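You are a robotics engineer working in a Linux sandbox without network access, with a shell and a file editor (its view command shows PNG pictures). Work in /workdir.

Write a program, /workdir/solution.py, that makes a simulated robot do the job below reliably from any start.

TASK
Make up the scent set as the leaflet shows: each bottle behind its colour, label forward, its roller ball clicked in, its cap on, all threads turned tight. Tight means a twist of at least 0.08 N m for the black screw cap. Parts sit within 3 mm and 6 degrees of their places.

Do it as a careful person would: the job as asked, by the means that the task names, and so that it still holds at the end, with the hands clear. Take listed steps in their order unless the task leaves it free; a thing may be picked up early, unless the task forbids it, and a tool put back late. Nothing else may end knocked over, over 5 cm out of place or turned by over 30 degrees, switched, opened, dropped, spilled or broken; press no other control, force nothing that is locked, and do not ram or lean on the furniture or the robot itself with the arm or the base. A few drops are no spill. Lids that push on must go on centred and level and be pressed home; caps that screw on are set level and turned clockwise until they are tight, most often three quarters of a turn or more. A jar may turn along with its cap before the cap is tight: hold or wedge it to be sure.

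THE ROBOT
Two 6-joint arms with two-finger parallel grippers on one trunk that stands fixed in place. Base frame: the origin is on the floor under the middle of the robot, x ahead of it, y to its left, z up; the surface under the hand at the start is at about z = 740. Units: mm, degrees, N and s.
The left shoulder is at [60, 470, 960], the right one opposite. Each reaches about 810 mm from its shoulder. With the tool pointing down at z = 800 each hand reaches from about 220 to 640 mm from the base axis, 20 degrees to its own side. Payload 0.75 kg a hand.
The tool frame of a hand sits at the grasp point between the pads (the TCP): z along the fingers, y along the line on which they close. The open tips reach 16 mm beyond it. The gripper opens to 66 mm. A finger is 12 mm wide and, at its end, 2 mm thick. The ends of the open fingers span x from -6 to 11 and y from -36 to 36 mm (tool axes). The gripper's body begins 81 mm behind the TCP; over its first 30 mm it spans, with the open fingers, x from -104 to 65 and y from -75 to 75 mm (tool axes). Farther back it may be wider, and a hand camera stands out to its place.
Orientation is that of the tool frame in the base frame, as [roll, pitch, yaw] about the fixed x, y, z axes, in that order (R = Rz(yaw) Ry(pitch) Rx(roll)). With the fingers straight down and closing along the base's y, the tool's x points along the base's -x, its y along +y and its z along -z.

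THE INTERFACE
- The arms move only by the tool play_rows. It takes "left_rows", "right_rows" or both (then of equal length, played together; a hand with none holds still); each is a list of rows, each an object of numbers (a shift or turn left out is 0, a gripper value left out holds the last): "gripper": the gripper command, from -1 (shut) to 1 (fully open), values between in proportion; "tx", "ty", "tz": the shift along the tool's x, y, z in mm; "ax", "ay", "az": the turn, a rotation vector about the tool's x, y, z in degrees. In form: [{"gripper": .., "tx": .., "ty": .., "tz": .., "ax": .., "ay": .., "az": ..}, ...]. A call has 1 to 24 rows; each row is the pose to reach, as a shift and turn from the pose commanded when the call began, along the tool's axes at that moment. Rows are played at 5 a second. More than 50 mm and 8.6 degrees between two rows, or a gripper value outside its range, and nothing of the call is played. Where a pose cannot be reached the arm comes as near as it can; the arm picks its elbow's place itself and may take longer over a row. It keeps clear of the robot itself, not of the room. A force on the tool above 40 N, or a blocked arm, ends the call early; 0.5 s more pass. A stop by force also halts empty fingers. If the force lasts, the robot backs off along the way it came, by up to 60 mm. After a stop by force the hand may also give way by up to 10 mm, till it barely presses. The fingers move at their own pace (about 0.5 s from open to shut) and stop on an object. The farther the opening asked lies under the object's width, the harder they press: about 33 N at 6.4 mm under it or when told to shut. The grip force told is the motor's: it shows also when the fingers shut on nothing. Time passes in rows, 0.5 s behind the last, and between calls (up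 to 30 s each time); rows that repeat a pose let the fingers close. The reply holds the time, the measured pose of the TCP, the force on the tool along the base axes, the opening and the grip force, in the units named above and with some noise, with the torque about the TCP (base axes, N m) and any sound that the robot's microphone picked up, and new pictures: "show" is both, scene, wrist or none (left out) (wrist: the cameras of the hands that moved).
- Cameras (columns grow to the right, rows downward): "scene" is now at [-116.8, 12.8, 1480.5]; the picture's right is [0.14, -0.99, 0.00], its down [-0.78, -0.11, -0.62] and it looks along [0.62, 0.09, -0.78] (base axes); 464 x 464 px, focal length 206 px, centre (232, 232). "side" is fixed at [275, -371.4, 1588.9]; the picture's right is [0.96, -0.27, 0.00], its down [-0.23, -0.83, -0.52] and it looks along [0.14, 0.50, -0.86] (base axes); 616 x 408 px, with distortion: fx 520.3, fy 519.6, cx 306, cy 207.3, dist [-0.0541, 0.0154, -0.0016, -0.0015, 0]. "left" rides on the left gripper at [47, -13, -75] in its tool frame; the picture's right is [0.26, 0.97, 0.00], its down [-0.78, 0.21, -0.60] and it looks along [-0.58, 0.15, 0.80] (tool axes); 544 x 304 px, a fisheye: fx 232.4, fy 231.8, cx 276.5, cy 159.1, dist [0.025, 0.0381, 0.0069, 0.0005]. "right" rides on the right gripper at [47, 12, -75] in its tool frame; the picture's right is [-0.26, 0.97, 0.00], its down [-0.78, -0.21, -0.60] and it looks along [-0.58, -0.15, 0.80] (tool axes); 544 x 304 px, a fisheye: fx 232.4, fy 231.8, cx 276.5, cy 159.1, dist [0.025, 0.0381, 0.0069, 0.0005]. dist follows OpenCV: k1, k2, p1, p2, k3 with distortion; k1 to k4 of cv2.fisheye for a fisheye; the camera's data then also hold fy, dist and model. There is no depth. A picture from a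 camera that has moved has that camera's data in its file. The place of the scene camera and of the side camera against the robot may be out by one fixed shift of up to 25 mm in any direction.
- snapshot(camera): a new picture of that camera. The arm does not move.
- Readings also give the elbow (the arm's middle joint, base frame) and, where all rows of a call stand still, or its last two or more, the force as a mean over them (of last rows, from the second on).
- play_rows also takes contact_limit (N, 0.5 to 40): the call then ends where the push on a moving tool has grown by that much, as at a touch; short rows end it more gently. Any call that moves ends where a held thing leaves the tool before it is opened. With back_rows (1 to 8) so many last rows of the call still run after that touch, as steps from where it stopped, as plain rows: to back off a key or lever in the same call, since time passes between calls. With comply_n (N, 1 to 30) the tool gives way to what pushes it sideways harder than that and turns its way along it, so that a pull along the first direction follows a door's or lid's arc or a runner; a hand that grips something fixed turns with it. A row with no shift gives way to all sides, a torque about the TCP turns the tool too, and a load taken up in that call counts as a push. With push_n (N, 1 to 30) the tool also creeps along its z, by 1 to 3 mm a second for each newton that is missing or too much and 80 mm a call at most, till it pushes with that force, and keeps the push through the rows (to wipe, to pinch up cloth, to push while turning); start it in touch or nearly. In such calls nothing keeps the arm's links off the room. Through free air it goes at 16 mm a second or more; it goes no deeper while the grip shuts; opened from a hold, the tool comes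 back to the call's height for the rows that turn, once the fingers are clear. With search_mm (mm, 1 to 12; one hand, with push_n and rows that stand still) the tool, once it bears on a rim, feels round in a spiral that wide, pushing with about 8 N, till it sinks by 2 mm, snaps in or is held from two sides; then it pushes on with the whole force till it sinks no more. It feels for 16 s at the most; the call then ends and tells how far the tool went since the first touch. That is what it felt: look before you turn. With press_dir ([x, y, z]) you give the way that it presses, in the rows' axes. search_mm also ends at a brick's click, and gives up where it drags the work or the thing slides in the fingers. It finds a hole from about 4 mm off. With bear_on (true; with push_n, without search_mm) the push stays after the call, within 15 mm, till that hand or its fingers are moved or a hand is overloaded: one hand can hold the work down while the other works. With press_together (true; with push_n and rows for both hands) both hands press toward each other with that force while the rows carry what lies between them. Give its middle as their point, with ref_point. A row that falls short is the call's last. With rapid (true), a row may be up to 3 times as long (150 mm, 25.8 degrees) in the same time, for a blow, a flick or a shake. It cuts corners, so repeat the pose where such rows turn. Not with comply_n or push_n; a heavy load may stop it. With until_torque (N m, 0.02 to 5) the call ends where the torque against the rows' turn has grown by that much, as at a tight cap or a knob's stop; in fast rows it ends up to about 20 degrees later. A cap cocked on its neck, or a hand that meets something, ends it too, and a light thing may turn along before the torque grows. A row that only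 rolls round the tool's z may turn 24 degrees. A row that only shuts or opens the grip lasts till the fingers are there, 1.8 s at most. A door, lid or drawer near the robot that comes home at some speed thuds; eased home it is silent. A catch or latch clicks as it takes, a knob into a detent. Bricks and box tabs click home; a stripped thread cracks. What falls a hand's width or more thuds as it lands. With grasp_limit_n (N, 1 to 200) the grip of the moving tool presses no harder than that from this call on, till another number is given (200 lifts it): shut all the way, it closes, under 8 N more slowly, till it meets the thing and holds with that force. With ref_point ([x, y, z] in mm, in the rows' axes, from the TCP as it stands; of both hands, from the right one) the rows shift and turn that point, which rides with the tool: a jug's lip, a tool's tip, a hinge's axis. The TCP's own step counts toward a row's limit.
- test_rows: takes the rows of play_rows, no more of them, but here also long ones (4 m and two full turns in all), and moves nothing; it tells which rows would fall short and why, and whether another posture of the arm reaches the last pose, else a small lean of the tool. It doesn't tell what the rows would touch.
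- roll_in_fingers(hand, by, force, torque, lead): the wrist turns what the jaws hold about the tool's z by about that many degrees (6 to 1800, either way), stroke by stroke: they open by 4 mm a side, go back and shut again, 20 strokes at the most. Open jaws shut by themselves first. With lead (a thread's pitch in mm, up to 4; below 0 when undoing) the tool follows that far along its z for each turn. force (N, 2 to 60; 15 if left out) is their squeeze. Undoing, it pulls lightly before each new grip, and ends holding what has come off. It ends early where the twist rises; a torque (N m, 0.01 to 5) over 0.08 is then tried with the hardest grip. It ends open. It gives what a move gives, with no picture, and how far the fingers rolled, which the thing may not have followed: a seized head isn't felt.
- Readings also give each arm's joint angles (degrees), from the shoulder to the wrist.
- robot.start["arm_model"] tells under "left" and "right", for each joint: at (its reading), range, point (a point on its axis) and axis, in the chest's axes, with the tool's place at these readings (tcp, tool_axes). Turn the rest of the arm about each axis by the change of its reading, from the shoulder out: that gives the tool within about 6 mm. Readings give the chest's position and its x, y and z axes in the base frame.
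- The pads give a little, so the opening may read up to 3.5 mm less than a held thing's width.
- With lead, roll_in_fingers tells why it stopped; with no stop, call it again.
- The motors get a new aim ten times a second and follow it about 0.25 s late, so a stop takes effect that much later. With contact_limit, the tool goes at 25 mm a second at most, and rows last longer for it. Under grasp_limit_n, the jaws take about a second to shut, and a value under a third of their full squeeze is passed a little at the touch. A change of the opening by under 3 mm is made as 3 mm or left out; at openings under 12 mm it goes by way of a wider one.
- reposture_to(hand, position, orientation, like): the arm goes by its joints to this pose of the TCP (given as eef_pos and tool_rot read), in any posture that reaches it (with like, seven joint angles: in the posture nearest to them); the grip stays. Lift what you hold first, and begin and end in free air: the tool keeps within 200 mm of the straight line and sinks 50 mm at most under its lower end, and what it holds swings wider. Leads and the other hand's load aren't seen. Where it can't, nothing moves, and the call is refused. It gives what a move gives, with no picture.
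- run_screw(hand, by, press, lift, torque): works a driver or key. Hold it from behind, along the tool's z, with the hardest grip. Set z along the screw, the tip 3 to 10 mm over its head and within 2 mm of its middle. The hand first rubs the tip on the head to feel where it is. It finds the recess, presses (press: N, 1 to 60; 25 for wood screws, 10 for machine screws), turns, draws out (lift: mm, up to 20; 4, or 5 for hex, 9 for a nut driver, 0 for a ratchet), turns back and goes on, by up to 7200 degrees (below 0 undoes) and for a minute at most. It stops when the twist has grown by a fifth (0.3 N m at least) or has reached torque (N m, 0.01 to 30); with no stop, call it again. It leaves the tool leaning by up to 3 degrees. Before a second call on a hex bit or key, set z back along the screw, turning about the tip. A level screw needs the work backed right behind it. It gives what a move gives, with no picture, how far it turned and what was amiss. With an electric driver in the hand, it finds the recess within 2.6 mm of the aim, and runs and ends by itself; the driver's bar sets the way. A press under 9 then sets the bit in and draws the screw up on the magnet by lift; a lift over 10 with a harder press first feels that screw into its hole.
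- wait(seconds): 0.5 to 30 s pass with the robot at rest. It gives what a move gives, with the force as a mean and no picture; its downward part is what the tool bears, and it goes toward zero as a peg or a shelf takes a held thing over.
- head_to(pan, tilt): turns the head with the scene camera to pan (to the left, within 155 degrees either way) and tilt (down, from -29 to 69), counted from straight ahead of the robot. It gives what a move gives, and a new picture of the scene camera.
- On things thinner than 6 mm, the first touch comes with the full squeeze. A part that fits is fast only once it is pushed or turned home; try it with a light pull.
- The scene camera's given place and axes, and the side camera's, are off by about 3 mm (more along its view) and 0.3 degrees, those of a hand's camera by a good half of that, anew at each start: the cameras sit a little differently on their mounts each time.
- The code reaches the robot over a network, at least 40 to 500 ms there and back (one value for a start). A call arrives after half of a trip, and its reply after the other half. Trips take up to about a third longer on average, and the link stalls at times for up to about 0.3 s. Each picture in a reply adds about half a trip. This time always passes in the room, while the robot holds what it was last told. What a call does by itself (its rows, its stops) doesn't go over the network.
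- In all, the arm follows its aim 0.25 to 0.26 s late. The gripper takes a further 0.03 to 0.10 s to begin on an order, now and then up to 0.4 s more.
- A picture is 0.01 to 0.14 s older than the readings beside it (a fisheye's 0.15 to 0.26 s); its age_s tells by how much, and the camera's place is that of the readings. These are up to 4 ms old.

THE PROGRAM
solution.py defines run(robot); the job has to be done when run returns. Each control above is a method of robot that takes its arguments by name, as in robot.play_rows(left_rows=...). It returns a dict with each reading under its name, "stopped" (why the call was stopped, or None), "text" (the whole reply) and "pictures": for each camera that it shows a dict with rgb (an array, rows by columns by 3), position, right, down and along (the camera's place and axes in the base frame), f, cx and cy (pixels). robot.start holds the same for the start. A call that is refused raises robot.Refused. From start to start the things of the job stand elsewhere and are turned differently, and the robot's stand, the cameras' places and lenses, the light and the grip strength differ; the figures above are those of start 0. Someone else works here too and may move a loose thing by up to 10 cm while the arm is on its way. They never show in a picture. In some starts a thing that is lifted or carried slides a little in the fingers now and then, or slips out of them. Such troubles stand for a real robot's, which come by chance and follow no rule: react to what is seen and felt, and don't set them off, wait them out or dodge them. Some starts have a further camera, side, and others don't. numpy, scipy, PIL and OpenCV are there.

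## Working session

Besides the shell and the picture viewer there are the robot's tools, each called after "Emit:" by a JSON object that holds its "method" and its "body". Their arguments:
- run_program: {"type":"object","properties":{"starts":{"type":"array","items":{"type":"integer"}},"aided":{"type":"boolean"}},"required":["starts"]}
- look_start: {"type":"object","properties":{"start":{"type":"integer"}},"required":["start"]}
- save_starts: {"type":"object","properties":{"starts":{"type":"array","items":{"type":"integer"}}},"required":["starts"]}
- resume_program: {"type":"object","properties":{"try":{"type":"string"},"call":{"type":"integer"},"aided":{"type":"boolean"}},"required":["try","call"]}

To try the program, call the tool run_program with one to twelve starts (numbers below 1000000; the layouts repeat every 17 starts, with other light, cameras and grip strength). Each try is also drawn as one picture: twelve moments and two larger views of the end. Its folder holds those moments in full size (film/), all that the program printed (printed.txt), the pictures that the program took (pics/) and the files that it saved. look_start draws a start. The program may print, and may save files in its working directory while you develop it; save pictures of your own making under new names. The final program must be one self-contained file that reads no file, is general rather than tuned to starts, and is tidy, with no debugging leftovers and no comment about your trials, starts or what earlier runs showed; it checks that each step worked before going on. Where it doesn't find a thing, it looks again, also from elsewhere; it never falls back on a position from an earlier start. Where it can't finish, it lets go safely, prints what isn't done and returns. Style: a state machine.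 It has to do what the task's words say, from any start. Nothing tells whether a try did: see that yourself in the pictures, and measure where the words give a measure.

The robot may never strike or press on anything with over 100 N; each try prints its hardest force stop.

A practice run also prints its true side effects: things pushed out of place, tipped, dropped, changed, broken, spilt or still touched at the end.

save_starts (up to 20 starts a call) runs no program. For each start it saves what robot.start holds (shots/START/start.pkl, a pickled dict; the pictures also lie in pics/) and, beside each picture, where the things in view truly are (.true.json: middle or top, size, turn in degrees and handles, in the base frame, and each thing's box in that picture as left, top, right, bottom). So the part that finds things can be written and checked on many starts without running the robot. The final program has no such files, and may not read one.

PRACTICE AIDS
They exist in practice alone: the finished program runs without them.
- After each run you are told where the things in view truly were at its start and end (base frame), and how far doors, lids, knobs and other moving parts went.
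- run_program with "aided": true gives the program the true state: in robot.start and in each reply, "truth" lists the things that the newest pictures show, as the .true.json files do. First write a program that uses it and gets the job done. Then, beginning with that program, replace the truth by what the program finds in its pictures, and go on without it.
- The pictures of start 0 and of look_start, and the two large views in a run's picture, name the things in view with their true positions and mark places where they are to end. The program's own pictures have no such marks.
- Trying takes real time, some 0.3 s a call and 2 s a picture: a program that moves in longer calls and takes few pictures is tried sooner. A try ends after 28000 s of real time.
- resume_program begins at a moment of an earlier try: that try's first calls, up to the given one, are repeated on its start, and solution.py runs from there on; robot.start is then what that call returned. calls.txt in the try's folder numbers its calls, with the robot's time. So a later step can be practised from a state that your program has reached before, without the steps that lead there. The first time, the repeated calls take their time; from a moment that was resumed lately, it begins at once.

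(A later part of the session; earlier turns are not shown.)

```bash
cd /workdir && cat parts/60_plan.py
```

```text
# ---------------------------------------------------------------- planning

PINCH = np.array([1.0, 0, 13])  # the point of the tool at which the pads bear
AXIAL_PINCH = np.array([0.4, 0, 13])  # the same for a part that is to turn about the wrist's axis
TIPS = np.array([3.5, 0, 16])  # the middle of the fingers' ends
STROKE = 320.0  # how far the wrist rolls in one go
HOVER = 45.0  # how far back the tool stands for a look at what it is about to take
FINGER_GAP = 6.0

FINGER_POINTS = np.vstack([np.linspace(corners[:2], corners[2:], 5).reshape(-1, 3) for piece, count in zip(FINGER, (14, 4))
                           for corners in np.linspace(piece[:4], piece[-4:], count)])
PALM_POINTS = np.vstack([[[x, y, -76] for x in np.linspace(-108, 69, 13) for y in np.linspace(-79, 79, 11)],
                         box(44, 70, -68, -66) + X * 47, box(177, 158, -135, -111) - X * 19.5, ring(60, -200, 8)])

BEAM = Solid(pose(), 392, 1400, 0, 826)  # the part of its own body that the robot keeps the hands away from

# grip: the tool's pose in the part's axes; target: the part's next pose; gap: between the part and each open finger;
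# skew: how far the closing fingers turn a lying part
Move = namedtuple("Move", "cost arm grip target gap skew", defaults=[FINGER_GAP, 0.0])


def parking(arm):
    return tool_down([330, 440 * arm.sign, 990], 0)


def hand_points(opening):
    finger = FINGER_POINTS + Y * opening / 2
    return np.vstack([finger, finger * [1, -1, 1], PALM_POINTS])


def gap_to(solids, points):
    """The least distance of the points from the solids, as far as it is under 40 mm."""
    low, high = points.min(0) - 40, points.max(0) + 40
    near = [s for s in solids if np.all((s.centre + s.radius > low) & (s.centre - s.radius < high))]
    return min([40.0] + [float(s.distance(points).min()) for s in near])


class Planner:
    """Chooses the arm, the grip and the way."""

    def __init__(self, bench, arms):
        self.bench, self.arms = bench, arms

    def surfaces(self, block=True):
        """What the fingertips may come close to."""
        board = self.bench.board
        solids = [Solid(pose(Z * TABLE_Z), 3000, 3000, -500, 0), Solid(board, BOARD_DEPTH, BOARD_LENGTH, -BOARD_HEIGHT, 0),
                  Solid(board @ RACK_ON_BOARD, RACK_LENGTH, RACK_WIDTH, 0, RACK_HEIGHT)]
        return solids + [self.bench.block_solid] * block

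    def things(self, without=()):
        """What the hand has to keep well away from: the parts, what stands behind the board, the wall and the robot."""
        table = self.bench.board @ pose(-Z * BOARD_HEIGHT)
        leaflet = Solid(table @ pose(X * 125, rot(Y * 20)), 30, 500, 0, 300)
        clutter = [Solid(table @ pose([270, y, 0]), 300, 320, 0, 78) for y in (-460, 460)]
        wall = Solid(table @ pose(Y * (TABLE_LENGTH / 2 + 40)), 1200, 100, 0, 1000)
        parts = [solid for part in self.bench.parts if part not in without for solid in part.solids()]
        return parts + clutter + [leaflet, wall, BEAM]

    def rate(self, arm, tool, opening, surfaces, things):
        """What it costs to bring the open hand to this pose and away again; infinite where that cannot be done."""
        hand = hand_points(opening)
        points = apply(tool, hand)
        if gap_to(surfaces, points) < 1.2:
            return np.inf
        q = arm.solve(tool)
        if q is None or any(arm.within_range(arm.refine(T, q)) is None for T in (backed(tool, HOVER), shifted(tool, Z * 35))):
            return np.inf
        gap = gap_to(things, np.vstack([points] + [apply(backed(tool, back), hand) for back in (HOVER / 2, HOVER)]))
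        if gap < 2.5:
            return np.inf
        return 6 / gap + 3 * ramp(q[2], 80, 33) ** 2 + ramp(q[4], 35, 20) + abs(q[3]) / 90 + (q[5] / 200) ** 2

    # parts

    def plan(self, part, goal=None, below=()):
        """The next move that takes a part to its goal on the parts below: straight there, or else to a better spot.

        With no goal, the part is only to be stood up. Returns None if no hand can take it.
        """
        lying = part.lying and part.kind.round
        for gap, skew in itertools.product((FINGER_GAP, 3.0), (0, 15, -15, 28, -28) if lying else (0,)):
            move = self._next_move(part, part.skewed(skew), goal, list(below), gap)
            if move:
                return move._replace(gap=gap, skew=skew)
        return self._freeing_move(part) if part.tilt > 45 else None

    def _freeing_move(self, part):
        """A move that takes a fallen part as it is out of a tight corner, a lying one by its two ends; or None."""
        surfaces, things = self.surfaces(), self.things([part])
        headings = heading_of(part.T[:3, 2]) + np.arange(90, 450, 180 if part.lying else 15)
        for lean, arm, heading in itertools.product((0, 15, -15, 30, -30), self.arms, headings if part.kind.round else ()):
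            grip = inverse(part.T) @ tool_down(part.middle, heading, lean) @ pose(-PINCH)
            if self.rate(arm, part.T @ grip, part.kind.width_in(grip) + 2 * FINGER_GAP, surfaces, things) < np.inf:
                move = self.move_aside(arm, part, part.T, grip)
                if move:
                    return move
        return None

    def _next_move(self, part, start, goal, below, gap):
        kind, rated = part.kind, {}
        surfaces, things = self.surfaces(), self.things([part] + below)

        def rate(arm, tool):
            key = (arm.side, tool.round(2).tobytes())
            if key not in rated:
                rated[key] = self.rate(arm, tool, 2 * (kind.radius + gap), surfaces, things)
            return rated[key]

        def to_goal(T):
            return self._best_move(kind, T, [] if goal is None else [goal], kind.steepest, rate)

        move = to_goal(start)
        if move or not self._best_move(kind, start, [start], 144, rate):
            return move
        spots, standing = self._free_spots(part), []
        for spot in spots:
            here = [spun(self.bench.rest_pose(kind, spot), yaw) for yaw in range(0, 360, 360 if kind.round else 30)]
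            here = [T for T in here if goal is None or to_goal(T)]
            move, standing = self._best_move(kind, start, here, 144, rate), standing + here[:3]
            if move:
                return move
        for spot in spots:
            lying = [self.bench.rest_pose(kind, spot, heading) for heading in range(0, 360, 45)]
            later = [T for T in standing if norm(T[:2, 3] - spot[:2]) > 35]
            lying = [T for T in lying if self._best_move(kind, T, later, 144, rate, any_face=True)]
            move = self._best_move(kind, start, lying, 144, rate, any_face=True)
            if move:
                return move
        return None

    def _best_move(self, kind, T, targets, steepest, rate, any_face=False):
        """The cheapest way to take a part from the pose T to one of the targets, or None."""
        best = Move(np.inf, None, None, None)
        for (base, grip), arm in itertools.product(self._grips(kind, steepest), self.arms):
            if base >= best.cost or not targets or not self._spins(kind, targets[0], grip, 90):
                continue
            picks = [(rate(arm, spun(T, spin) @ grip), spin) for spin in self._spins(kind, T, grip, 15 if kind.round else 90)]
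            for cost, spin in sorted(picks)[:1 if kind.round else 4]:
                for target in targets if base + cost < best.cost else ():
                    for again in self._spins(kind, target, grip, 15 if kind.round else 90) if kind.round or any_face else [spin]:
                        total = base + cost + rate(arm, spun(target, again) @ grip)
                        if total < best.cost:
                            best = Move(total, arm, spun(np.eye(4), spin) @ grip, spun(target, again - spin))
        return best if best.arm else None

    @staticmethod
    def _grips(kind, steepest):
        """The grips on a part with their costs, the cheapest first. A roller ball is aimed best when seen along its axis."""
        grips, leans = [], [lean for lean in (*range(-144, 145, 12), -42, 42) if abs(lean) <= steepest]
        for lean, (rank, height) in itertools.product(leans, enumerate(kind.pinches)):
            awry = 2 * abs(lean + 12) if kind is ROLLER and steepest < 90 else min(abs(lean), abs(abs(lean) - 90))
            pinch = PINCH + 2 * X * (abs(lean) == 42)  # which keeps the fingertips off the table beside a lying part
            grips.append((0.04 * awry + 0.3 * rank, tool_down(Z * height, 0, lean) @ pose(-pinch)))
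        return sorted(grips, key=lambda item: item[0])

    @staticmethod
    def _spins(kind, T, grip, step):
        """The turns of a grip about the part's axis at which the fingers close about level and point well downwards."""
        tools = {spin: spun(T, spin) @ grip for spin in range(0, 360, step if abs(T[2, 2]) > 0.7 else 90)}
        return [spin for spin, tool in tools.items() if abs(tool[2, 1]) < (0.35 if kind.round else 0.6) and tool[2, 2] < -0.6]

    def upright_move(self, part, stack, arms, roll):
        """The first of these arms that can take a part in its place from straight above, with its wrist at this roll."""
        surfaces, things = self.surfaces(), self.things(stack)
        for arm, spin in itertools.product(arms, (0, 180)):
            q = arm.solve(spun(part.T, spin) @ tool_down(Z * part.kind.pinches[0], 0) @ pose(-PINCH))
            if q is not None:
                tool = arm.forward(q - arm.clockwise * (arm.clockwise @ q - roll))
                grip = tool_down(Z * part.kind.pinches[0], heading_of(-(inverse(part.T) @ tool)[:3, 0])) @ pose(-AXIAL_PINCH)
                if self.rate(arm, part.T @ grip, 2 * (part.kind.radius + FINGER_GAP), surfaces, things) < np.inf:
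                    return Move(0, arm, grip, part.T)
        return None

    def move_aside(self, arm, part, now, grip):
        """A move that stands or lays a part on a free spot in a given grip, right under its pose if it can be; or None."""
        kind, surfaces, things, lying = part.kind, self.surfaces(), self.things(), abs(now[2, 2]) < 0.7
        level = swing(now[:3, 2], now[:3, 2] * (X + Y if lying else Z)) @ now[:3, :3]
        around = apply(now, Z * kind.height / 2) + ring(kind.height / 2 if lying else kind.radius + 5, 0, 8)
        around[:, 2] = self.bench.ground(around)[0]
        clear = np.ptp(around[:, 2]) < 1 and gap_to(things + surfaces[2:], around + Z * 5) > 8
        for spot in [around.mean(0)] * int(clear) + self._free_spots(part):
            middle = [*spot[:2], self.bench.ground(spot)[0] + (kind.radius if lying else kind.height / 2)]
            moves = []
            for yaw in range(-150, 181, 30):
                target = pose(middle, rot(Z * yaw) @ level) @ pose(-Z * kind.height / 2)
                cost = self.rate(arm, target @ grip, kind.width_in(grip) + 2 * FINGER_GAP, surfaces, things)
                moves.append(Move(cost + abs(yaw) / 30, arm, grip, target))
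            best = min(moves, key=lambda move: move.cost)
            if best.cost < np.inf:
                return best
        return None

    def _free_spots(self, part):
        """Level places with room around them, where a part can be set down to be taken anew."""
        board = self.bench.board
        spots = [np.array([x, y, TABLE_Z]) for x in (250, 290) for y in (-370, -300, -230, 170, 240)]
        spots += [apply(board, [x, y, 0]) for x in (-65, -20) for y in range(-120, 121, 40)]
        solids = self.things([part]) + self.surfaces()[2:]
        spots = [spot for spot in spots if gap_to(solids, spot[None] + Z * 5) >= 40 and norm((spot - part.middle)[:2]) > 30]
        return sorted(spots, key=lambda spot: norm(spot - part.middle) + 150 * (spot[2] > TABLE_Z + 1))[:8]

    # travel

    def route(self, arm, goal, body, step):
        """Joint paths up, across and down to the goal, as low as the hand and its load stay clear."""
        end = arm.solve(goal)
        if end is None:
            end = arm.within_range(arm.refine(goal, arm.q), slack=9)
        if end is None:
            raise Trouble(f"the {arm.side} arm cannot reach a pose")
        solids = self.surfaces() + self.things()
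        for level in np.arange(min(arm.p[2], goal[2, 3]), 1100, 12):
            first, last = self._raised(arm, arm.q, level), self._raised(arm, end, level)
            across = arm.sweep(first, last, step)
            postures = np.linspace([first] + across[:-1], across, 2, endpoint=False).reshape(-1, 6).tolist() + [last]
            if all(gap_to(solids, apply(arm.forward(q), body)) > 9 for q in postures):
                break
        up = arm.line(arm.forward(first)) if level > arm.p[2] + 1 else []
        down = arm.line(goal, start=last) if level > goal[2, 3] + 1 else []
        return up, across, down

    @staticmethod
    def _raised(arm, q, level):
        """The posture with the tool lifted to a level, and drawn towards the shoulder if it reaches no higher."""
        T = arm.forward(q)
        inward = unit((arm.shoulder - T[:3, 3]) * [1, 1, 0])
        for drawn in (0, 4, 8, 16, 32, -16, -32) if level > T[2, 3] else ():
            raised = arm.within_range(arm.refine(shifted(T, Z * (level - T[2, 3]) + inward * drawn), q), slack=4)
            if raised is not None:
                return raised
        return q

    def viewpoint(self, arm, point, offset, heading, lean=0.0):
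        """A tool pose that has the point at this offset in the tool's axes, leaning outwards as far as reach asks; or None."""
        outward = np.cross(unit((point - arm.shoulder) * [1, 1, 0]), Z)
        solids = self.surfaces() + self.things()
        for extra in sorted(range(-20, 51, 5), key=abs):
            R = rot(outward * extra) @ tool_down(point, heading, lean)[:3, :3]
            T = pose(point - R @ offset, R)
            if arm.solve(T) is not None and gap_to(solids, apply(T, hand_points(arm.opening))) > 10:
                return T
        return None

    # the block

    def block_is_handy(self):
        """Whether the block lies flat where the right hand can stand upright over every pocket."""
        block = self.bench.block
        tops = [apply(block, POCKETS[colour] + Z * 110) for colour in COLOURS]
        corners = apply(inverse(self.bench.board), BLOCK.corners(block)[0])
        return (angle_between(block[:3, 2], Z) < 2.5 and corners[:, 0].max() < -BOARD_DEPTH / 2 - 2
                and all(norm((top - self.arms[1].shoulder)[:2]) < 595 and norm((top - self.arms[0].shoulder)[:2]) < 650
                        for top in tops))

    def block_path(self):
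        """Places (x, y, yaw) along which the block can slide to the bare table in front of the board."""
        block = self.bench.block
        start = np.array([*block[:2, 3], heading_of(block[:3, 0])])
        solids = self.things(self.bench.placed)[:-1] + self.surfaces()[2:3]
        outline = rectangle(-Z * 28, X * BLOCK_LENGTH / 2, Y * BLOCK_WIDTH / 2, 7.0, 0.0)[0]

        def places(a, b):
            return np.linspace(a, b, int(norm((b - a) * [1, 1, 2]) / 12) + 2)[1:]

        def cost(path):
            points = [apply(upright([x, y, self.bench.board[2, 3] + BLOCK_HEIGHT], yaw), outline) for x, y, yaw in path]
            gaps = np.array([min(gap_to(solids, P), P[:, 0].min() - 165) for P in points])
            return len(path) + np.sum(np.maximum(35 - gaps, 0) ** 3) / 1500

        paths = []
        for turn in (wrap(90 - start[2]), wrap(-90 - start[2])):
            end = np.array([*WORKPLACE, start[2] + turn])
            for dx, dy, share in itertools.product((0, -40, -80, -120), (-80, -40, 0, 40), (-0.2, 0, 0.5, 1)):
                via = start + [dx, dy, share * turn]
                paths.append(np.vstack([places(start, via), places(via, end)]))
        return min(sorted(paths, key=len)[:80], key=cost)

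    def block_grip(self, path):
        """The arm, the grip on a wall between or beside the pockets, that wall's thickness, and how much of the path it serves."""
        block, things, best = self.bench.block, self.things(self.bench.placed), (np.inf, None)
        walls = [([x, 9], 90, 25) for x in (0, -55, 55)] + [([x, -21], 0, 30) for x in (-27.5, 27.5, -82.5, 82.5)]
        for arm, (site, heading, thickness), flip, lean in itertools.product(self.arms, walls, (0, 180), (0, 15, -15, 30, -30)):
            tip = np.r_[site, -13] + direction(heading + flip) * (2.8 + 0.24 * lean)
            grip = tool_down(tip, heading + flip, lean) @ pose(-Z * 16)
            cost = self.rate(arm, block @ grip, thickness + 2 * FINGER_GAP, self.surfaces(block=False), self.things())
            q, served = arm.solve(block @ grip), 0
            for x, y, yaw in path if cost < np.inf else ():
                tool = upright([x, y, block[2, 3]], yaw) @ grip
                q = arm.within_range(arm.refine(tool, q))
                if q is None or gap_to(things, apply(tool, hand_points(thickness))) < 5:
                    break
                served += 1
            cost += norm(site) / 30 + abs(lean) / 20 + 8 * (1 - served / len(path)) + 2 * (served < len(path))
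            if served >= min(3, len(path)) and cost < best[0]:
                best = (cost, (arm, grip, thickness, path[:served]))
        return best[1]
```

```bash
cd /workdir && cat parts/65_hand.py
```

```text
# ---------------------------------------------------------------- handling

def likeliest_opening(misses):
    """How far off its believed place an opening is most likely to be met, given the offsets at which it was missed."""
    x, y = np.meshgrid(*[np.arange(-5, 5.1, 0.25)] * 2)
    belief = (1 + (x * x + y * y) / 4) ** -3
    for miss in misses:
        belief *= 1 - 0.9 * np.exp(-(np.hypot(x - miss[0], y - miss[1]) / 0.9) ** 4)
    best = np.argmax(cv2.GaussianBlur(belief, (0, 0), 3))
    return np.array([x.flat[best], y.flat[best], 0])


class Hand:
    """An arm with its camera and with the part that it holds."""

    def __init__(self, arm, planner):
        self.arm, self.planner, self.bench = arm, planner, planner.bench
        self.held, self.in_hand, self.held_width = None, None, 0.0  # the part, its pose in the tool's axes and the opening
        self.misses, self.drift = [], np.zeros(3)  # where the held part has met the rim of its place, and how far off the aim
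        self.parked = False

    def look(self):
        return View(self.arm.robot.snapshot(camera=self.arm.side)["pictures"][self.arm.side], self.arm)

    def go(self, path, opening=None, learn=True):
        """Follows a joint path."""
        self.parked = False
        self.arm.follow(path, opening, learn=learn)
        if self.held and not self.holds():
            raise Trouble(f"the {self.held.kind.name} has slipped in the fingers")

    def move(self, goal, step=40.0, opening=None):
        self.go(self.arm.line(goal, step), opening)

    def travel(self, goal, opening=None):
        """Goes to a pose, over whatever stands in between."""
        if not self.arm.in_step:
            self.back_away()
            self.arm.get_in_step()
        body = hand_points(max(self.arm.width, opening or 0))
        if self.held:
            body = np.vstack([body] + self.held.kind.shape.corners(self.in_hand))
        up, across, down = self.planner.route(self.arm, goal, body, 25.0 if self.held else 42.0)
        if up:
            self.go(up)
        self.go(across, opening)
        if down:
            self.move(goal)

    def park(self):
        if not self.parked:
            self.travel(parking(self.arm))
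            self.parked = True

    def view_of(self, point, distance, heading, lean=0.0):
        """A view of a point from about this far beyond the fingers; None if the arm cannot get there."""
        goal = self.planner.viewpoint(self.arm, point, np.array([-0.15 * distance, 0, distance]), heading, lean)
        if goal is None:
            return None
        self.travel(goal, None if self.held else Arm.FULL_OPENING)
        return self.look()

    def heading_to(self, point):
        return heading_of(point - self.arm.shoulder)

    # holding

    @property
    def load(self):
        """The pose of the held part."""
        return self.arm.T @ self.in_hand

    @property
    def lean(self):
        return angle_between(self.arm.T[:3, 2], -Z)

    def holds(self):
        """Whether the fingers are as far apart as when they took the part."""
        return abs(self.arm.width - self.held_width) < 4

    def hold_by_top(self):
        """Allows for the held part having slid down until the fingers caught its thin top end."""
        kind = self.held.kind
        self.in_hand, self.held_width = backed(self.in_hand, 0.75 * (kind.height - kind.pinches[0])), self.arm.width

    def close_on(self, tool, width, clearance, height=2.5):
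        """Comes down along the tool's axis, centring the fingers before they pass the thing's top, and shuts them."""
        arm = self.arm
        self.move(backed(tool, clearance), step=15)
        arm.settle(backed(tool, clearance), PINCH, within=2.0, height=5.0)
        self.move(tool, step=9)
        arm.settle(tool, PINCH, within=1.2, height=height, tries=12)
        arm.rest(0)
        if not width - 6 < arm.width < width + 2.5:
            raise Trouble(f"the fingers closed to {arm.width:.0f} mm on a thing of {width:.0f} mm")

    def take(self, part, grip):
        """Grips a part that has just been seen."""
        kind = part.kind
        self.close_on(part.T @ grip, kind.width_in(grip), kind.height - kind.pinches[0] + 10, 1.5 if kind is ROLLER else 2.5)
        in_hand = inverse(self.arm.T) @ part.T
        self.held, self.held_width, self.misses, self.drift = part, self.arm.width, [], np.zeros(3)
        self.in_hand = shifted(in_hand, -Y * apply(in_hand, apply(grip, PINCH))[1])

    def see_held(self, view):
        """Measures how the part sits between the fingers, where it may have slid or swivelled. Returns how well it fits."""
        shape, sights = self.held.kind.shape.outlined_by("any"), [(view.in_hand(), view.free)]
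        T, score = shape.fit(self.in_hand, sights, [1.5, 0.4, 0.7, 1, 2, 1.5], (4, 2, 2), PINCH)
        down, kept = -self.arm.T[2, :3], score
        changes = [(3, 0), (6, 0)] * (self.held.kind is not ROLLER) + [(0, -10), (0, 10)] * bool(self.misses)
        for slide, swivel in changes if score < 0.75 else ():
            guess = nudged(pose(PINCH), np.r_[slide * down, Y * swivel]) @ pose(-PINCH) @ self.in_hand
            other, agreement = shape.fit(guess, sights, [1.0, 0.4, 0.7 + slide / 3, 1, 2 + abs(swivel) / 2, 1.5], (8, 4, 2, 2), PINCH)
            if agreement > max(score, kept + 0.2, 0.75):
                T, score = other, agreement
        print("  held", round(kept, 2), round(score, 2), twist_between(self.in_hand, T))
        self.in_hand = T
        return score

    def release(self):
        """Opens the fingers a little and backs away. A held part keeps the pose in which it was left."""
        arm = self.arm
        if self.held:
            self.held.T, self.held = self.load, None
        if arm.opening < FINGER_GAP:
            arm.rest()
            arm.rest(arm.width + 2 * FINGER_GAP + 2)
        self.back_away()

    def back_away(self):
        arm = self.arm
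        for goal in (backed(arm.T, HOVER), shifted(arm.T, Z * 35)):
            if arm.within_range(arm.refine(goal, arm.q), slack=8) is not None:
                return self.move(goal, step=15)

    # putting in place

    def tool_for(self, target):
        """The tool pose that puts the held part at the target; a round part keeps the turn about its axis that it has."""
        if self.held.kind.round:
            target = pose(target[:3, 3], swing(self.load[:3, 2], target[:3, 2]) @ self.load[:3, :3])
        return target @ inverse(self.in_hand)

    def height_over(self, target):
        return self.load[2, 3] - target[2, 3]

    def sink(self, depth, rows=4):
        """Goes down by the shoulder alone, so that a part which meets a rim stays where it is."""
        self.go(list(np.linspace(self.arm.q, self.arm.dipped(self.arm.q, depth), rows + 1)[1:]), learn=False)

    def dip(self, target, depth, within):
        """Centres the held part a little over the target, and sinks it to a depth under it. Returns the height reached."""
        arm = self.arm

        def above():
            return arm.forward(arm.dipped(arm.line(self.tool_for(target))[-1], -5))

        self.move(above(), step=6)
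        self.see_held(self.look())
        arm.settle(above(), self.in_hand[:3, 3], within, height=2.0)
        self.sink(self.height_over(target) + depth)
        return self.height_over(target)

    def put_in(self, rim):
        """Dips the held part until it passes the rim of its place. Tells whether it did.

        The camera is unsure only of the part's distance. Each touch on the rim gives its height, and so that distance.
        """
        kind = self.held.kind
        for _ in range(4):
            aim = likeliest_opening(self.misses) - self.drift
            height = self.dip(shifted(rim, aim), kind.drop + 3, 0.8 if kind.round else 1.0)
            print("  dipped", self.load[:3, 3] - rim[:3, 3], aim, self.arm.push, round(self.lean))
            if height < -kind.drop / 2:
                return True
            ray = unit(self.in_hand[:3, 3] - self.arm.eye[:3, 3])
            self.in_hand = shifted(self.in_hand, ray * np.clip(height, -3, 3) / -(self.arm.T[2, :3] @ ray))
            self.misses.append(self.load[:3, 3] - rim[:3, 3])
            self.drift += (np.clip(self.misses[-1] - aim, -2, 2) - self.drift) * [0.35, 0.35, 0]
        return False

    def put_over(self, rim):
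        """Lowers the held cap over the roller ball and lets it slip onto the neck. Tells whether it got there.

        It is let go just above the neck's rim, on which it could jam if it were pushed past it.
        """
        arm = self.arm
        self.move(shifted(self.tool_for(rim), Z * 20), step=10)
        arm.settle(shifted(self.tool_for(rim), Z * 20), self.in_hand[:3, 3], within=2.0, height=3.0)
        height = self.dip(shifted(rim, Z * 3.5), 0, within=0.8)
        print("  lowered", self.load[:3, 3] - rim[:3, 3], arm.push, round(self.lean))
        if height > 7:
            return False
        arm.shift_command(np.zeros(6), opening=arm.width + 2 * FINGER_GAP + 2)
        return True

    def touch(self, tool):
        """Sets the nearly shut fingers down at this pose, where their ends cup a ball."""
        self.move(backed(tool, 5), step=10, opening=4.0)
        self.arm.settle(self.arm.forward(self.arm.dipped(self.arm.line(tool)[-1], -5)), TIPS, within=1.0, height=2.0)
        self.sink(self.arm.p[2] - tool[2, 3])

    def press(self):
        """Presses straight down, harder by steps, until something snaps or gives, or the force is all that is allowed."""
        arm, start = self.arm, apply(self.arm.T, TIPS)
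        self.sink(3, rows=1)
        for more in (6, 6, 5, 4, 3, 3, 2):
            print("  press", apply(arm.T, TIPS) - start, arm.push, arm.width, arm.sounds)
            if "snap" in arm.sounds or arm.push > 33 or norm(apply(arm.T, TIPS) - start) > 6:
                break
            arm.shift_command(arm.bias_for(-Z * more, self.load[:3, 3] if self.held else start))

    def screw(self):
        """Turns the held cap clockwise under a light push, for one stroke of the wrist. Tells whether it came tight."""
        arm = self.arm

        def room():
            return STROKE / 2 - arm.clockwise @ arm.q

        self.sink(3, rows=1)
        while room() > 15 and not arm.shift_command(arm.clockwise * room(), until_torque=0.1):
            twists = [0.0]
            while room() > -10 and (len(twists) < 5 or max(twists[-3:]) > 0.65 * TIGHT):
                arm.shift_command(arm.clockwise * 3)
                twists.append(arm.twist)
                print("  twist", room(), twists[-1], arm.width)
                if np.mean(sorted(twists)[-2:]) > TIGHT:
                    return True
        return False

    def wind_back(self):
        self.arm.shift_command(-self.arm.clockwise * (STROKE / 2 + self.arm.clockwise @ self.arm.q), pace=23.0)

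    def drag(self, grip, path):
        """Slides the block, which the fingers hold by a wall, along places (x, y, yaw)."""
        arm, poses = self.arm, self.bench.survey.poses
        metric, effort, index = np.array([1, 1, 60 * RAD]), 4.0, 0  # a turn counts as the way that the block's weight goes
        tilt = turn_of(poses["block"][:3, :3] @ rot(-Z * heading_of(poses["block"][:3, 0])))
        held = inverse(arm.T) @ poses["block"]

        def place():
            block = arm.T @ held
            return np.r_[block[:2, 3], path[index][2] + wrap(heading_of(block[:3, 0]) - path[index][2])]

        try:
            for _ in range(3 * len(path)):
                now = place()
                while index < len(path) - 1 and norm((path[index] - now) * metric) < 18:
                    index += 1
                step = (path[index] - now) * metric
                if norm(step) < 12 or effort > 20 or arm.width < 15:
                    break
                way, block, site = unit(step), arm.T @ held, apply(inverse(held), PINCH)
                goal = now + way * min(norm(step), 25) / metric
                goal = pose([*goal[:2], 0], rot(tilt * (1 - index / len(path))) @ rot(Z * goal[2]))
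                pinch = np.r_[apply(goal, site)[:2], max(apply(block, site)[2] - 1.5, TABLE_Z + BLOCK_HEIGHT + site[2] + 0.5)]
                pull = effort * way * min(1, norm(step) / 20)
                path_of_arm = arm.line(shifted(goal @ grip, pinch - apply(goal @ grip, PINCH)), 8)
                arm.follow(path_of_arm, bias=arm.bias_for([*pull[:2], 0], block[:3, 3], Z * pull[2] * 0.06), learn=False)
                gone = (place() - now) * metric @ way
                effort = max(0.0, effort + np.clip((min(norm(step), 25) - gone) / 8, -3, 2))
                view = self.look()
                seen, score = BLOCK.fit(arm.T @ held, [(view, view.free)], [2, 2, 2, 4, 4, 3], (10, 5, 2, 2), apply(arm.T, PINCH))
                print("  drag", index, len(path), place(), block[2, 3], gone, effort, score, turn_of(arm.T @ inverse(seen @ grip)))
                if score > 0.6:
                    held = inverse(arm.T) @ seen
        finally:
            poses["block"] = arm.T @ held
```

```bash
cd /workdir && sed -n 1,260p parts/70_job.py
```

```text
# ---------------------------------------------------------------- the job

class Job:
    """The state machine. Each state is a method that returns the name of the next one."""

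    def __init__(self, robot):
        self.robot = robot
        self.arms = [Arm(robot, "left"), Arm(robot, "right")]
        self.survey = Survey(self.arms)
        self.bench = Bench(self.survey)
        self.planner = Planner(self.bench, self.arms)
        self.hands = [Hand(arm, self.planner) for arm in self.arms]
        self.hand = self.hands[0]
        self.colour, self.kind, self.part, self.move = None, None, None, None  # the step of the leaflet that is in hand
        self.block_known, self.stock_taken = False, False
        self.hints = {}  # for each kind, where a part was lost or only glimpsed
        self.visits, self.given_up = Counter(), set()
        self.state = "orient"

    def run(self):
        while self.state:
            self.step()

    def step(self):
        self.visits[self.state] += 1
        self.visits[self.state, self.colour, self.kind] += 1
        try:
            self.state = getattr(self, self.state)()
        except (Trouble, self.robot.Refused) as trouble:
            print(f"Trouble in {self.state}: {trouble}")
            self.state = "recover" if self.visits["recover"] < 40 else None

    def tried(self, state):
        """How often a state has been entered for the step that is in hand."""
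        return self.visits[state, self.colour, self.kind]

    def use(self, arm):
        """Gives the room to one arm."""
        other = self.hands[1 - self.arms.index(arm)]
        self.hand = other
        other.park()
        self.hand = self.hands[self.arms.index(arm)]
        return self.hand

    def nearest_first(self, point):
        return sorted(self.arms, key=lambda arm: norm(arm.shoulder - point))

    def choose(self):
        """Goes by the leaflet: the block, then all bottles, all roller balls and all caps."""
        if self.visits["choose"] > 250 or self.visits["recover"] > 30:
            return "finish"
        if not self.block_known:
            return "locate_block" if self.visits["locate_block"] < 8 else "finish"
        if not self.stock_taken:
            return "take_stock"
        if not self.planner.block_is_handy() and self.visits["slide_block"] < 8:
            return self.clear_the_way() or "slide_block"
        for level, colour in itertools.product(range(3), COLOURS):
            stack = self.bench.stacks[colour]
            if colour in self.given_up or len(stack) > level and stack[level].fast:
                continue
            self.colour, self.kind = colour, (BOTTLES[colour], ROLLER, CAP)[level]
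            if self.tried("recover") > 7:
                self.given_up.add(colour)
                continue
            if len(stack) > level:
                self.part = stack[level]
                return "click_roller" if self.kind is ROLLER else "screw_cap"
            parts = [part for part in self.bench.loose if part.kind is self.kind]
            if not parts:
                return "find"
            on_the_set = [part for part in parts if part.middle[2] > self.bench.block[2, 3] + SHOULDER - POCKET_DEPTH]
            self.part = min(on_the_set or parts, key=lambda part: part.middle[0] + 2 * part.tilt + 300 * part.snags)
            return "examine"
        return "finish"

    def clear_the_way(self):
        """The state that finds or stands up a round part, which could roll away when the sliding block rocks the board."""
        self.colour = None
        for self.kind in (ROLLER, CAP):
            if self.bench.missing(self.kind) and not self.tried("find"):
                return "find"
            for self.part in self.bench.loose:
                if self.part.kind is self.kind and self.part.lying and not self.part.snags and self.tried("fetch") < 12:
                    return "examine"
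        return None

    # getting to know the table

    def orient(self):
        """Clears the scene camera's view, gets to know the hands' cameras and finds the board."""
        for hand in self.hands:
            arm = hand.arm
            hand.go(arm.sweep(arm.q, arm.solve(parking(arm))))
            picture = self.robot.snapshot(camera=arm.side)["pictures"][arm.side]
            hand.parked, arm.balance = True, white_balance(picture["rgb"])
            self.survey.see_fingers(View(picture, arm))
        view = self.scene()
        board, score = best_match(view, BOARD_PATTERN, TABLE_Z + BOARD_HEIGHT, (480, 70), 200, range(-30, 31, 2), 6)
        print("board", score)
        self.survey.place("board", board, [15, 15, 0.3, 0.1, 0.1, 2])
        self.survey.place("block", shifted(board, Z * BLOCK_HEIGHT), np.ones(6))
        return "locate_block"

    def scene(self):
        return View(self.robot.snapshot(camera="scene")["pictures"]["scene"])

    def areas(self):
        """Points from over which the whole of the table within reach can be seen."""
        on_board = [apply(self.bench.board, [0, y, 15]) for y in (0, 220, -220)]
        beside = [apply(self.bench.board, [-100, y, 0]) for y in (400, -480)]
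        return on_board + [np.array([280, y, TABLE_Z + 15]) for y in (-30, 220, -250)] + beside

    def locate_block(self):
        """Looks for the block with the scene camera, and where that fails with the hands' cameras."""
        for hand in self.hands:
            hand.park()
        for area in [None] + self.areas():
            if area is None:
                view, around, radius = self.scene(), (400, 30), 280
            else:
                hand = self.use(self.nearest_first(area)[0])
                view, around, radius = hand.view_of(area, 200, hand.heading_to(area), 10), area, 160
            if view is None:
                continue
            block, score = best_match(view, BLOCK_PATTERN, TABLE_Z + BLOCK_HEIGHT + 8, around, radius, range(0, 360, 5), 4)
            print("locate", area, score, block[:3, 3], heading_of(block[:3, 0]))
            if score > 0.12:
                block[2, 3] = self.bench.ground(block[:3, 3], bare=True)[0] + BLOCK_HEIGHT
                if self.block_found_at(block):
                    return "choose"
        raise Trouble("the block is not to be seen")

    def block_found_at(self, rough):
        """Measures the block, and with it the arms, from three sides with each hand. Tells whether the views agree."""
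        self.survey.place("block", rough, [20, 20, 5, 3, 3, 6])
        agreed = 0
        for arm in sorted(self.nearest_first(rough[:3, 3]), key=lambda arm: self.hands[self.arms.index(arm)].parked):
            hand, locked = self.use(arm), False
            for heading, distance in ((0, 150), (70, 100), (-70, 100)):
                block = self.bench.block
                view = hand.view_of(block[:3, 3], distance, hand.heading_to(block[:3, 3]) + heading * arm.sign)
                if view is None:
                    continue
                seen_at, yaws = block, heading_of(block[:3, 0]) + np.arange(-14, 15, 2)
                if not locked:
                    seen_at, score = best_match(view, BLOCK_PATTERN, block[2, 3], block[:3, 3], 70, yaws, 2.5)
                    print("match", score, twist_between(block, seen_at))
                hiding = [corners for part in self.bench.loose for corners in part.corners]
                hiding += [apply(seen_at @ inverse(block), corners) for part in self.bench.placed for corners in part.corners]
                if self.survey.update(view, "block", hiding, None if locked else seen_at):
                    agreed, locked = agreed + 1, True
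                    if not self.stock_taken:
                        arm.balance = white_balance(view.rgb)
                        self.survey.update(view, "board", BLOCK.corners(self.bench.block))
                print("block", agreed, arm.offsets, self.bench.block[:3, 3])
            if not agreed:
                break
        self.block_known = agreed >= 2
        return self.block_known

    def take_stock(self):
        """Finds the parts at each end of the board."""
        for arm in sorted(self.arms, key=lambda arm: arm is not self.hand.arm):
            hand = self.use(arm)
            middle = apply(self.bench.board, [0, 220 * arm.sign, 15 + 10 * arm.sign])
            views = [view for view in (hand.view_of(middle, 150, heading * arm.sign, 15) for heading in (-80, 0, 80)) if view]
            for view in views:
                self.survey.update(view, "board", BLOCK.corners(self.bench.block))
            for kind in BOTTLES.values() if arm.side == "left" else (CAP, ROLLER):
                self.take_note(kind, views)
        self.stock_taken = True
        return "choose"

    def take_note(self, kind, views):
        """Adds the missing parts of a kind that two of these views show. Tells whether there were any."""
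        missing, found = self.bench.missing(kind), []
        for part in self.bench.search(kind, views)[:missing] if missing and views else ():
            near = [view for view in views if norm(view.eye - part.middle) < 330]
            if sum(view.sample(view.free, np.vstack(part.corners)).mean() > 0.5 for view in near) > 1:
                self.bench.add(part)
                found.append(part)
            else:
                self.hints[kind] = part.middle
        for part in found:
            for view, free in self.bench.sights(part, views):
                part.read_marks(view, free)
            print("found", kind.name, part.middle, round(part.tilt), part.votes)
        return bool(found)

    def slide_block(self):
        """Draws the heavy block along the table to where both hands can work on it."""
        path = self.planner.block_path()
        chosen = self.planner.block_grip(path)
        if chosen is None:
            raise Trouble("no grip on the block is within reach")
        arm, grip, thickness, path = chosen
        hand = self.use(arm)
        hand.travel(backed(self.bench.block @ grip, HOVER + 10), thickness + 2 * FINGER_GAP)
        self.see_block(hand.look())
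        self.block_known = False
        hand.close_on(self.bench.block @ grip, thickness, 20)
        try:
            hand.drag(grip, path)
        except Trouble as trouble:
            print(f"The block was not drawn all the way: {trouble}")
        hand.release()
        self.survey.doubt("board", [2, 2, 0, 0, 0, 0.4])
        self.block_found_at(self.bench.block)
        return "choose"

    # looking closely

    def hidden_by_load(self, view):
        return self.hand.held.kind.shape.corners(view.tool @ self.hand.in_hand) if self.hand.held else []

    def see_block(self, view):
        """Corrects the block's pose by a close view, from the posture in which the hand is about to act, if it is in sight."""
        free = view.free_of([corners for part in self.bench.parts for corners in part.corners] + self.hidden_by_load(view))
        if BLOCK.measure(view, self.bench.block, 2, free)[3] < 25:
            return
        block, score = BLOCK.fit(self.bench.block, [(view, free)], [3, 3, 0.7, 0, 0, 1.5])
        print("  block", round(score, 2), twist_between(self.bench.block, block))
        if score < 0.45:
            self.block_known = False
            raise Trouble("the block is not where it was")
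        self.survey.poses["block"] = block

    def see_part(self, part, view):
        """Corrects the pose of a part that stands or lies by a close view. Tells whether it is there."""
        sights = self.bench.sights(part, [view], self.hidden_by_load(view))
        T, score = None, 0.0
        for shift in (0, X, -X, Y, -Y) if sights else ():
            guess = Part(part.kind, shifted(part.T, 7.5 * shift))
            fit = self.bench.fit_either_way(guess, sights, 5.0, (12, 6, 3, 2), handicap=0.12)
            T, score = max((T, score), fit, key=lambda item: item[1])
            if score > 0.75:
                break
        print("  see", part.kind.name, round(score, 2), twist_between(part.T, T) if score else None)
        if score < (0.55 if part.kind.round or not part.lying else 0.42):  # a lying bottle's sides mirror the table
            return False
        part.votes *= angle_between(part.T[:3, 2], T[:3, 2]) < 90
        part.T = T
        part.read_marks(*sights[0])
        return True

    def see_stack(self, view, least=0.45):
        """Corrects the poses of the block and of the topmost part in the pocket by a close view.

        Returns how high that part sits above its place, or None if it is not there.
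        """
        self.see_block(view)
        if not self.bench.stacks[self.colour]:
            return None
        part = self.bench.stacks[self.colour][-1]
        kind, place = part.kind, self.bench.place_for(part.kind, self.colour)
        part.T = shifted(place, Z * np.clip(part.T[2, 3] - place[2, 3], 0, kind.depth) * (not part.fast))
        sights = self.bench.sights(part, [view], self.hidden_by_load(view))
        guesses = [part.T] + [shifted(place, Z * kind.depth * share) for share in (0, 0.5, 1) if not part.fast]
        spread = [1.2, 1.2, 0, 0, 0, 0] if part.fast else [0.6, 0.6, 3, 0, 0, 0]
```

```bash
cd /workdir && sed -n 261,520p parts/70_job.py
```

```text
        fits = [kind.shape.fit(T, sights, spread, (6, 3, 2), sunk=kind.hidden) for T in guesses if sights]
        T, score = max(fits, key=lambda fit: fit[1], default=(place, 0.0))
        print("  stack", kind.name, round(score, 2), twist_between(place, T)[:3])
        if score < least:
            return None
        part.T = T
        return T[2, 3] - place[2, 3]

    # fetching

    def lose(self, part):
        """Forgets where a part was, but for a hint where to look for it."""
        print(f"The {part.kind.name} is not where it was.")
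        self.hints[part.kind] = part.middle
        self.bench.forget(part)
        return "find"

    def find(self):
        """Looks for a missing part, first around where it was last, then all over the table."""
        if not self.bench.missing(self.kind) or self.colour and self.kind in self.hints and self.found_in_place():
            return "choose"
        near = self.hints.get(self.kind, apply(self.bench.board, Y * (-220 if self.kind.round else 220)))
        areas, turn = sorted(self.areas(), key=lambda area: norm(area - near)), 25 * self.tried("find") % 75
        for _ in range(len(areas) + 3):
            if not areas and self.kind not in self.hints:
                break
            area = self.hints.pop(self.kind) if self.kind in self.hints else areas.pop(0)
            area = np.r_[area[:2], self.bench.ground(area)[0] + 15]
            hand = self.use(self.nearest_first(area)[0])
            views = [hand.view_of(area, 150, hand.heading_to(area) + heading + turn, 15) for heading in (-100, -25, 50)]
            if self.take_note(self.kind, [view for view in views if view]):
                return "choose"
        if any(part.kind is self.kind for part in self.bench.loose):
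            return "choose"
        raise Trouble(f"no {self.kind.name} is to be seen")

    def found_in_place(self):
        """Tells whether a part that was lost over its place has gone into it or hangs on it, and if so takes note of it."""
        part, views = Part(self.kind, self.bench.place_for(self.kind, self.colour)), []
        if norm((part.middle - self.hints[self.kind])[:2]) > 20:
            return False
        self.bench.add(part, self.colour)
        for heading in (-60, 60):
            view = self.hand.view_of(apply(part.T, Z * self.kind.height), 60, self.hand.heading_to(part.middle) + heading, 10)
            height = self.see_stack(view, least=0.65) if view else None
            if height is not None and (self.kind.round or height < 3.5):
                part.fast = not self.kind.round
                return True
            views += [view] if view else []
        self.bench.forget(part)
        part = self.bench.cocked(self.kind, self.colour, views) if self.kind.round else None
        if part:
            self.bench.add(part)
        return part is not None

    def examine(self):
        """Looks at the faces that have not been seen, to find a bottle's label or a cap's opening."""
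        part = self.part
        for turn in (0, 0, 30, -30, 50):
            if part.sure or part.lying and part.kind is not CAP:
                break
            hand = self.use(self.nearest_first(part.middle)[0])
            outward = hand.heading_to(part.middle)
            faces = [(vote - abs(wrap(heading_of(-normal) - outward)) / 1800, heading_of(-normal))
                     for vote, (_, normal) in zip(part.votes, part.marks()) if normal[2] > -0.5]
            view = hand.view_of(part.middle, 70, max(faces)[1] + turn, 15)
            if view and not self.see_part(part, view):
                return self.lose(part)
            print("examine", part.votes)
        return "fetch"

    def next_move(self):
        """The part to move and its move. What cannot be made out goes to a free spot first, and so does what is in the way."""
        part, stack = self.part, self.bench.stacks.get(self.colour, ())
        move = self.planner.plan(part, self.bench.place_for(self.kind, self.colour) if self.colour and part.sure else None, stack)
        others = self.bench.neighbours(part) if self.colour and part.snags else []
        while move is None and others:
            part = others.pop(0)
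            move = self.planner.plan(part)
        if move is None or self.tried("fetch") > 16:
            raise Trouble(f"the {self.kind.name} cannot be taken in a grip that will do")
        return part, move

    def fetch(self):
        """Picks up a part in a grip that suits its next move."""
        self.part, self.move = part, move = self.next_move()
        hand, expected, was_sure = self.use(move.arm), part.T, part.sure
        hand.travel(backed(part.skewed(move.skew) @ move.grip, HOVER), part.kind.width_in(move.grip) + 2 * move.gap)
        if not self.see_part(part, hand.look()):
            return self.lose(part)
        change = twist_between(expected, part.T)
        if norm(change[:3]) > 14 or norm(change[3:]) > 15 or part.sure != was_sure:
            return "choose"
        part.T = part.skewed(move.skew)
        hand.take(part, move.grip)
        print("took", part.kind.name, hand.arm.side, hand.arm.width, hand.in_hand[:3, 3], inverse(move.grip)[:3, 3])
        self.bench.forget(part)
        taken_at = hand.arm.T
        hand.move(shifted(taken_at, Z * 28), step=8)
        if part.lying and self.tried("fetch") < 4 and hand.see_held(hand.look()) < 0.4:
            hand.move(shifted(taken_at, Z), step=8)
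            hand.release()
            return self.lose(part)
        return self.delivery()

    def delivery(self):
        """The state that brings the held part to the target of its move."""
        final = self.colour and norm((self.move.target - self.bench.place_for(self.kind, self.colour))[:3, 3]) < 20
        return "insert" if final else "set_down"

    def carry(self, height):
        """Brings the part to this height over its target, and sees how it sits in the fingers. Returns the view."""
        hand, tool = self.hand, self.move.target @ self.move.grip
        hides_target = hand.held.kind.round and 0 < tool[2, 0] < 0.5
        hand.travel(backed(tool, height) if hides_target else shifted(tool, Z * height))
        view = hand.look()
        hand.see_held(view)
        return view

    def set_down(self):
        """Puts the part on a free spot, from where it can be taken in a better grip."""
        hand, part = self.hand, self.hand.held
        self.carry(25)
        hand.dip(self.move.target, 3, within=2.0)
        hand.release()
        part.T = pose(np.r_[part.T[:2, 3], self.move.target[2, 3]], self.move.target)
        self.bench.add(part)
        return "choose"

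    # assembling

    def insert(self):
        """Puts the held part into its pocket, into the bottle's neck or over it."""
        hand, kind, stack = self.hand, self.kind, self.bench.stacks[self.colour]
        self.see_stack(self.carry(kind.overhead))
        rim = shifted(self.bench.place_for(kind, self.colour), Z * kind.depth)
        if stack:
            rim[:2, 3] = stack[-1].T[:2, 3]
        hand.arm.sounds = ""
        if not (hand.put_over(rim) if kind is CAP else hand.put_in(rim)):
            raise Trouble(f"the {kind.name} does not go into its place")
        self.part.T = hand.load
        self.bench.add(self.part, self.colour)
        if not kind.round:
            return "seat_bottle"
        if kind is CAP or hand.lean > 15:
            hand.release()
        return "click_roller" if kind is ROLLER else "screw_cap"

    def seat_bottle(self):
        """Lowers the bottle to the bottom of its pocket and checks how it stands."""
        hand, part = self.hand, self.part
        target = self.bench.place_for(self.kind, self.colour)
        hand.go(hand.arm.line(hand.tool_for(target), 4), learn=False)
        hand.sink(hand.height_over(target) + 3, rows=1)
        hand.release()
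        part.T = target
        height = self.see_stack(hand.look())
        part.fast = height is not None and height < 3.5
        return "choose" if part.fast else self.lose(part)

    def stand_over(self, roll):
        """Brings a hand upright over the part that sits on its bottle. Returns the grip for it, or None if it is not there."""
        part, arms = self.part, sorted(self.arms, key=lambda arm: arm is not self.hand.arm)
        move = self.planner.upright_move(part, self.bench.stacks[self.colour], arms, roll)
        if move is None:
            raise Trouble(f"no hand can stand upright over the {self.colour} bottle")
        hand = self.use(move.arm)
        hand.travel(backed(part.T @ move.grip, HOVER), 2 * (part.kind.radius + FINGER_GAP))
        turn, view = part.T[:3, :3] @ move.grip[:3, :3], hand.look()
        height = self.see_stack(view)
        if height is None:
            return None
        if part.kind is ROLLER and height < 5:  # it rests on its bead, which gives its distance better than the camera does
            ray = apply(part.T, Z * part.kind.pinches[0]) - view.eye
            part.T = shifted(part.T, ray / ray[2] * (part.kind.depth - part.kind.drop - height))
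        return pose(apply(move.grip, AXIAL_PINCH), part.T[:3, :3].T @ turn) @ pose(-AXIAL_PINCH)

    def click_roller(self):
        """Presses the roller ball home, in the grip or with the fingertips on its top.

        It has to be heard to snap, or else to bear the full push several times and sit low.
        """
        part, tries = self.part, self.tried("click_roller")
        if not self.hand.held:
            grip = self.stand_over(45 if tries % 2 else -45)
            if grip is None:
                return self.lose(part)
            if tries % 3:
                self.hand.touch(pose(apply(part.T, Z * ROLLER.height), part.T @ grip) @ pose(-TIPS))
            else:
                self.hand.take(part, grip)
        hand = self.hand
        hand.press()
        hand.release()
        height = self.see_stack(hand.look())
        if height is None:
            return self.lose(part)
        part.fast = "snap" in hand.arm.sounds.split("pop")[-1] or tries > 3 and height < 3
        if not part.fast:
            raise Trouble("the roller ball has not clicked in")
        return "choose"

    def screw_cap(self):
        """Gives the cap one stroke. It is done when the twist has risen and it sits down on the bottle's shoulder."""
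        part, grip = self.part, self.stand_over(-STROKE / 2)
        if grip is None:
            return self.lose(part)
        hand = self.hand
        hand.take(part, grip)
        tight = hand.screw()
        hand.release()
        if not tight and self.tried("screw_cap") < 9:
            hand.wind_back()
            return "screw_cap"
        height = self.see_stack(hand.look())
        part.fast = tight and height is not None and height < 4
        if not part.fast:
            raise Trouble("the cap is not screwed home")
        return "choose"

    # ending

    def recover(self):
        """Gets the hand clear. A part that is still loose in the fingers is tried again, or else put aside."""
        hand, part = self.hand, self.hand.held
        if self.part:
            self.part.snags += 1
        if part and part not in self.bench.placed and hand.arm.width > 7:
            if hand.holds():
                hand.move(shifted(hand.arm.T, Z * 30), step=10)
                if self.block_known and 0 < self.tried("insert") % 3:
                    return self.delivery()
            else:
                hand.hold_by_top()
            self.move = self.planner.move_aside(hand.arm, part, hand.load, inverse(hand.in_hand)) or self.move
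            return self.delivery()
        hand.release()
        if part and part not in self.bench.placed:
            return self.lose(part)
        return "choose"

    def finish(self):
        for hand in self.hands:
            hand.park()
        for colour, stack in self.bench.stacks.items():
            done = sum(part.fast for part in stack)
            if done < 3:
                print(f"Not done for the {colour} bottle: {', '.join(STEPS[done:])}.")


def run(robot):
    Job(robot).run()
```

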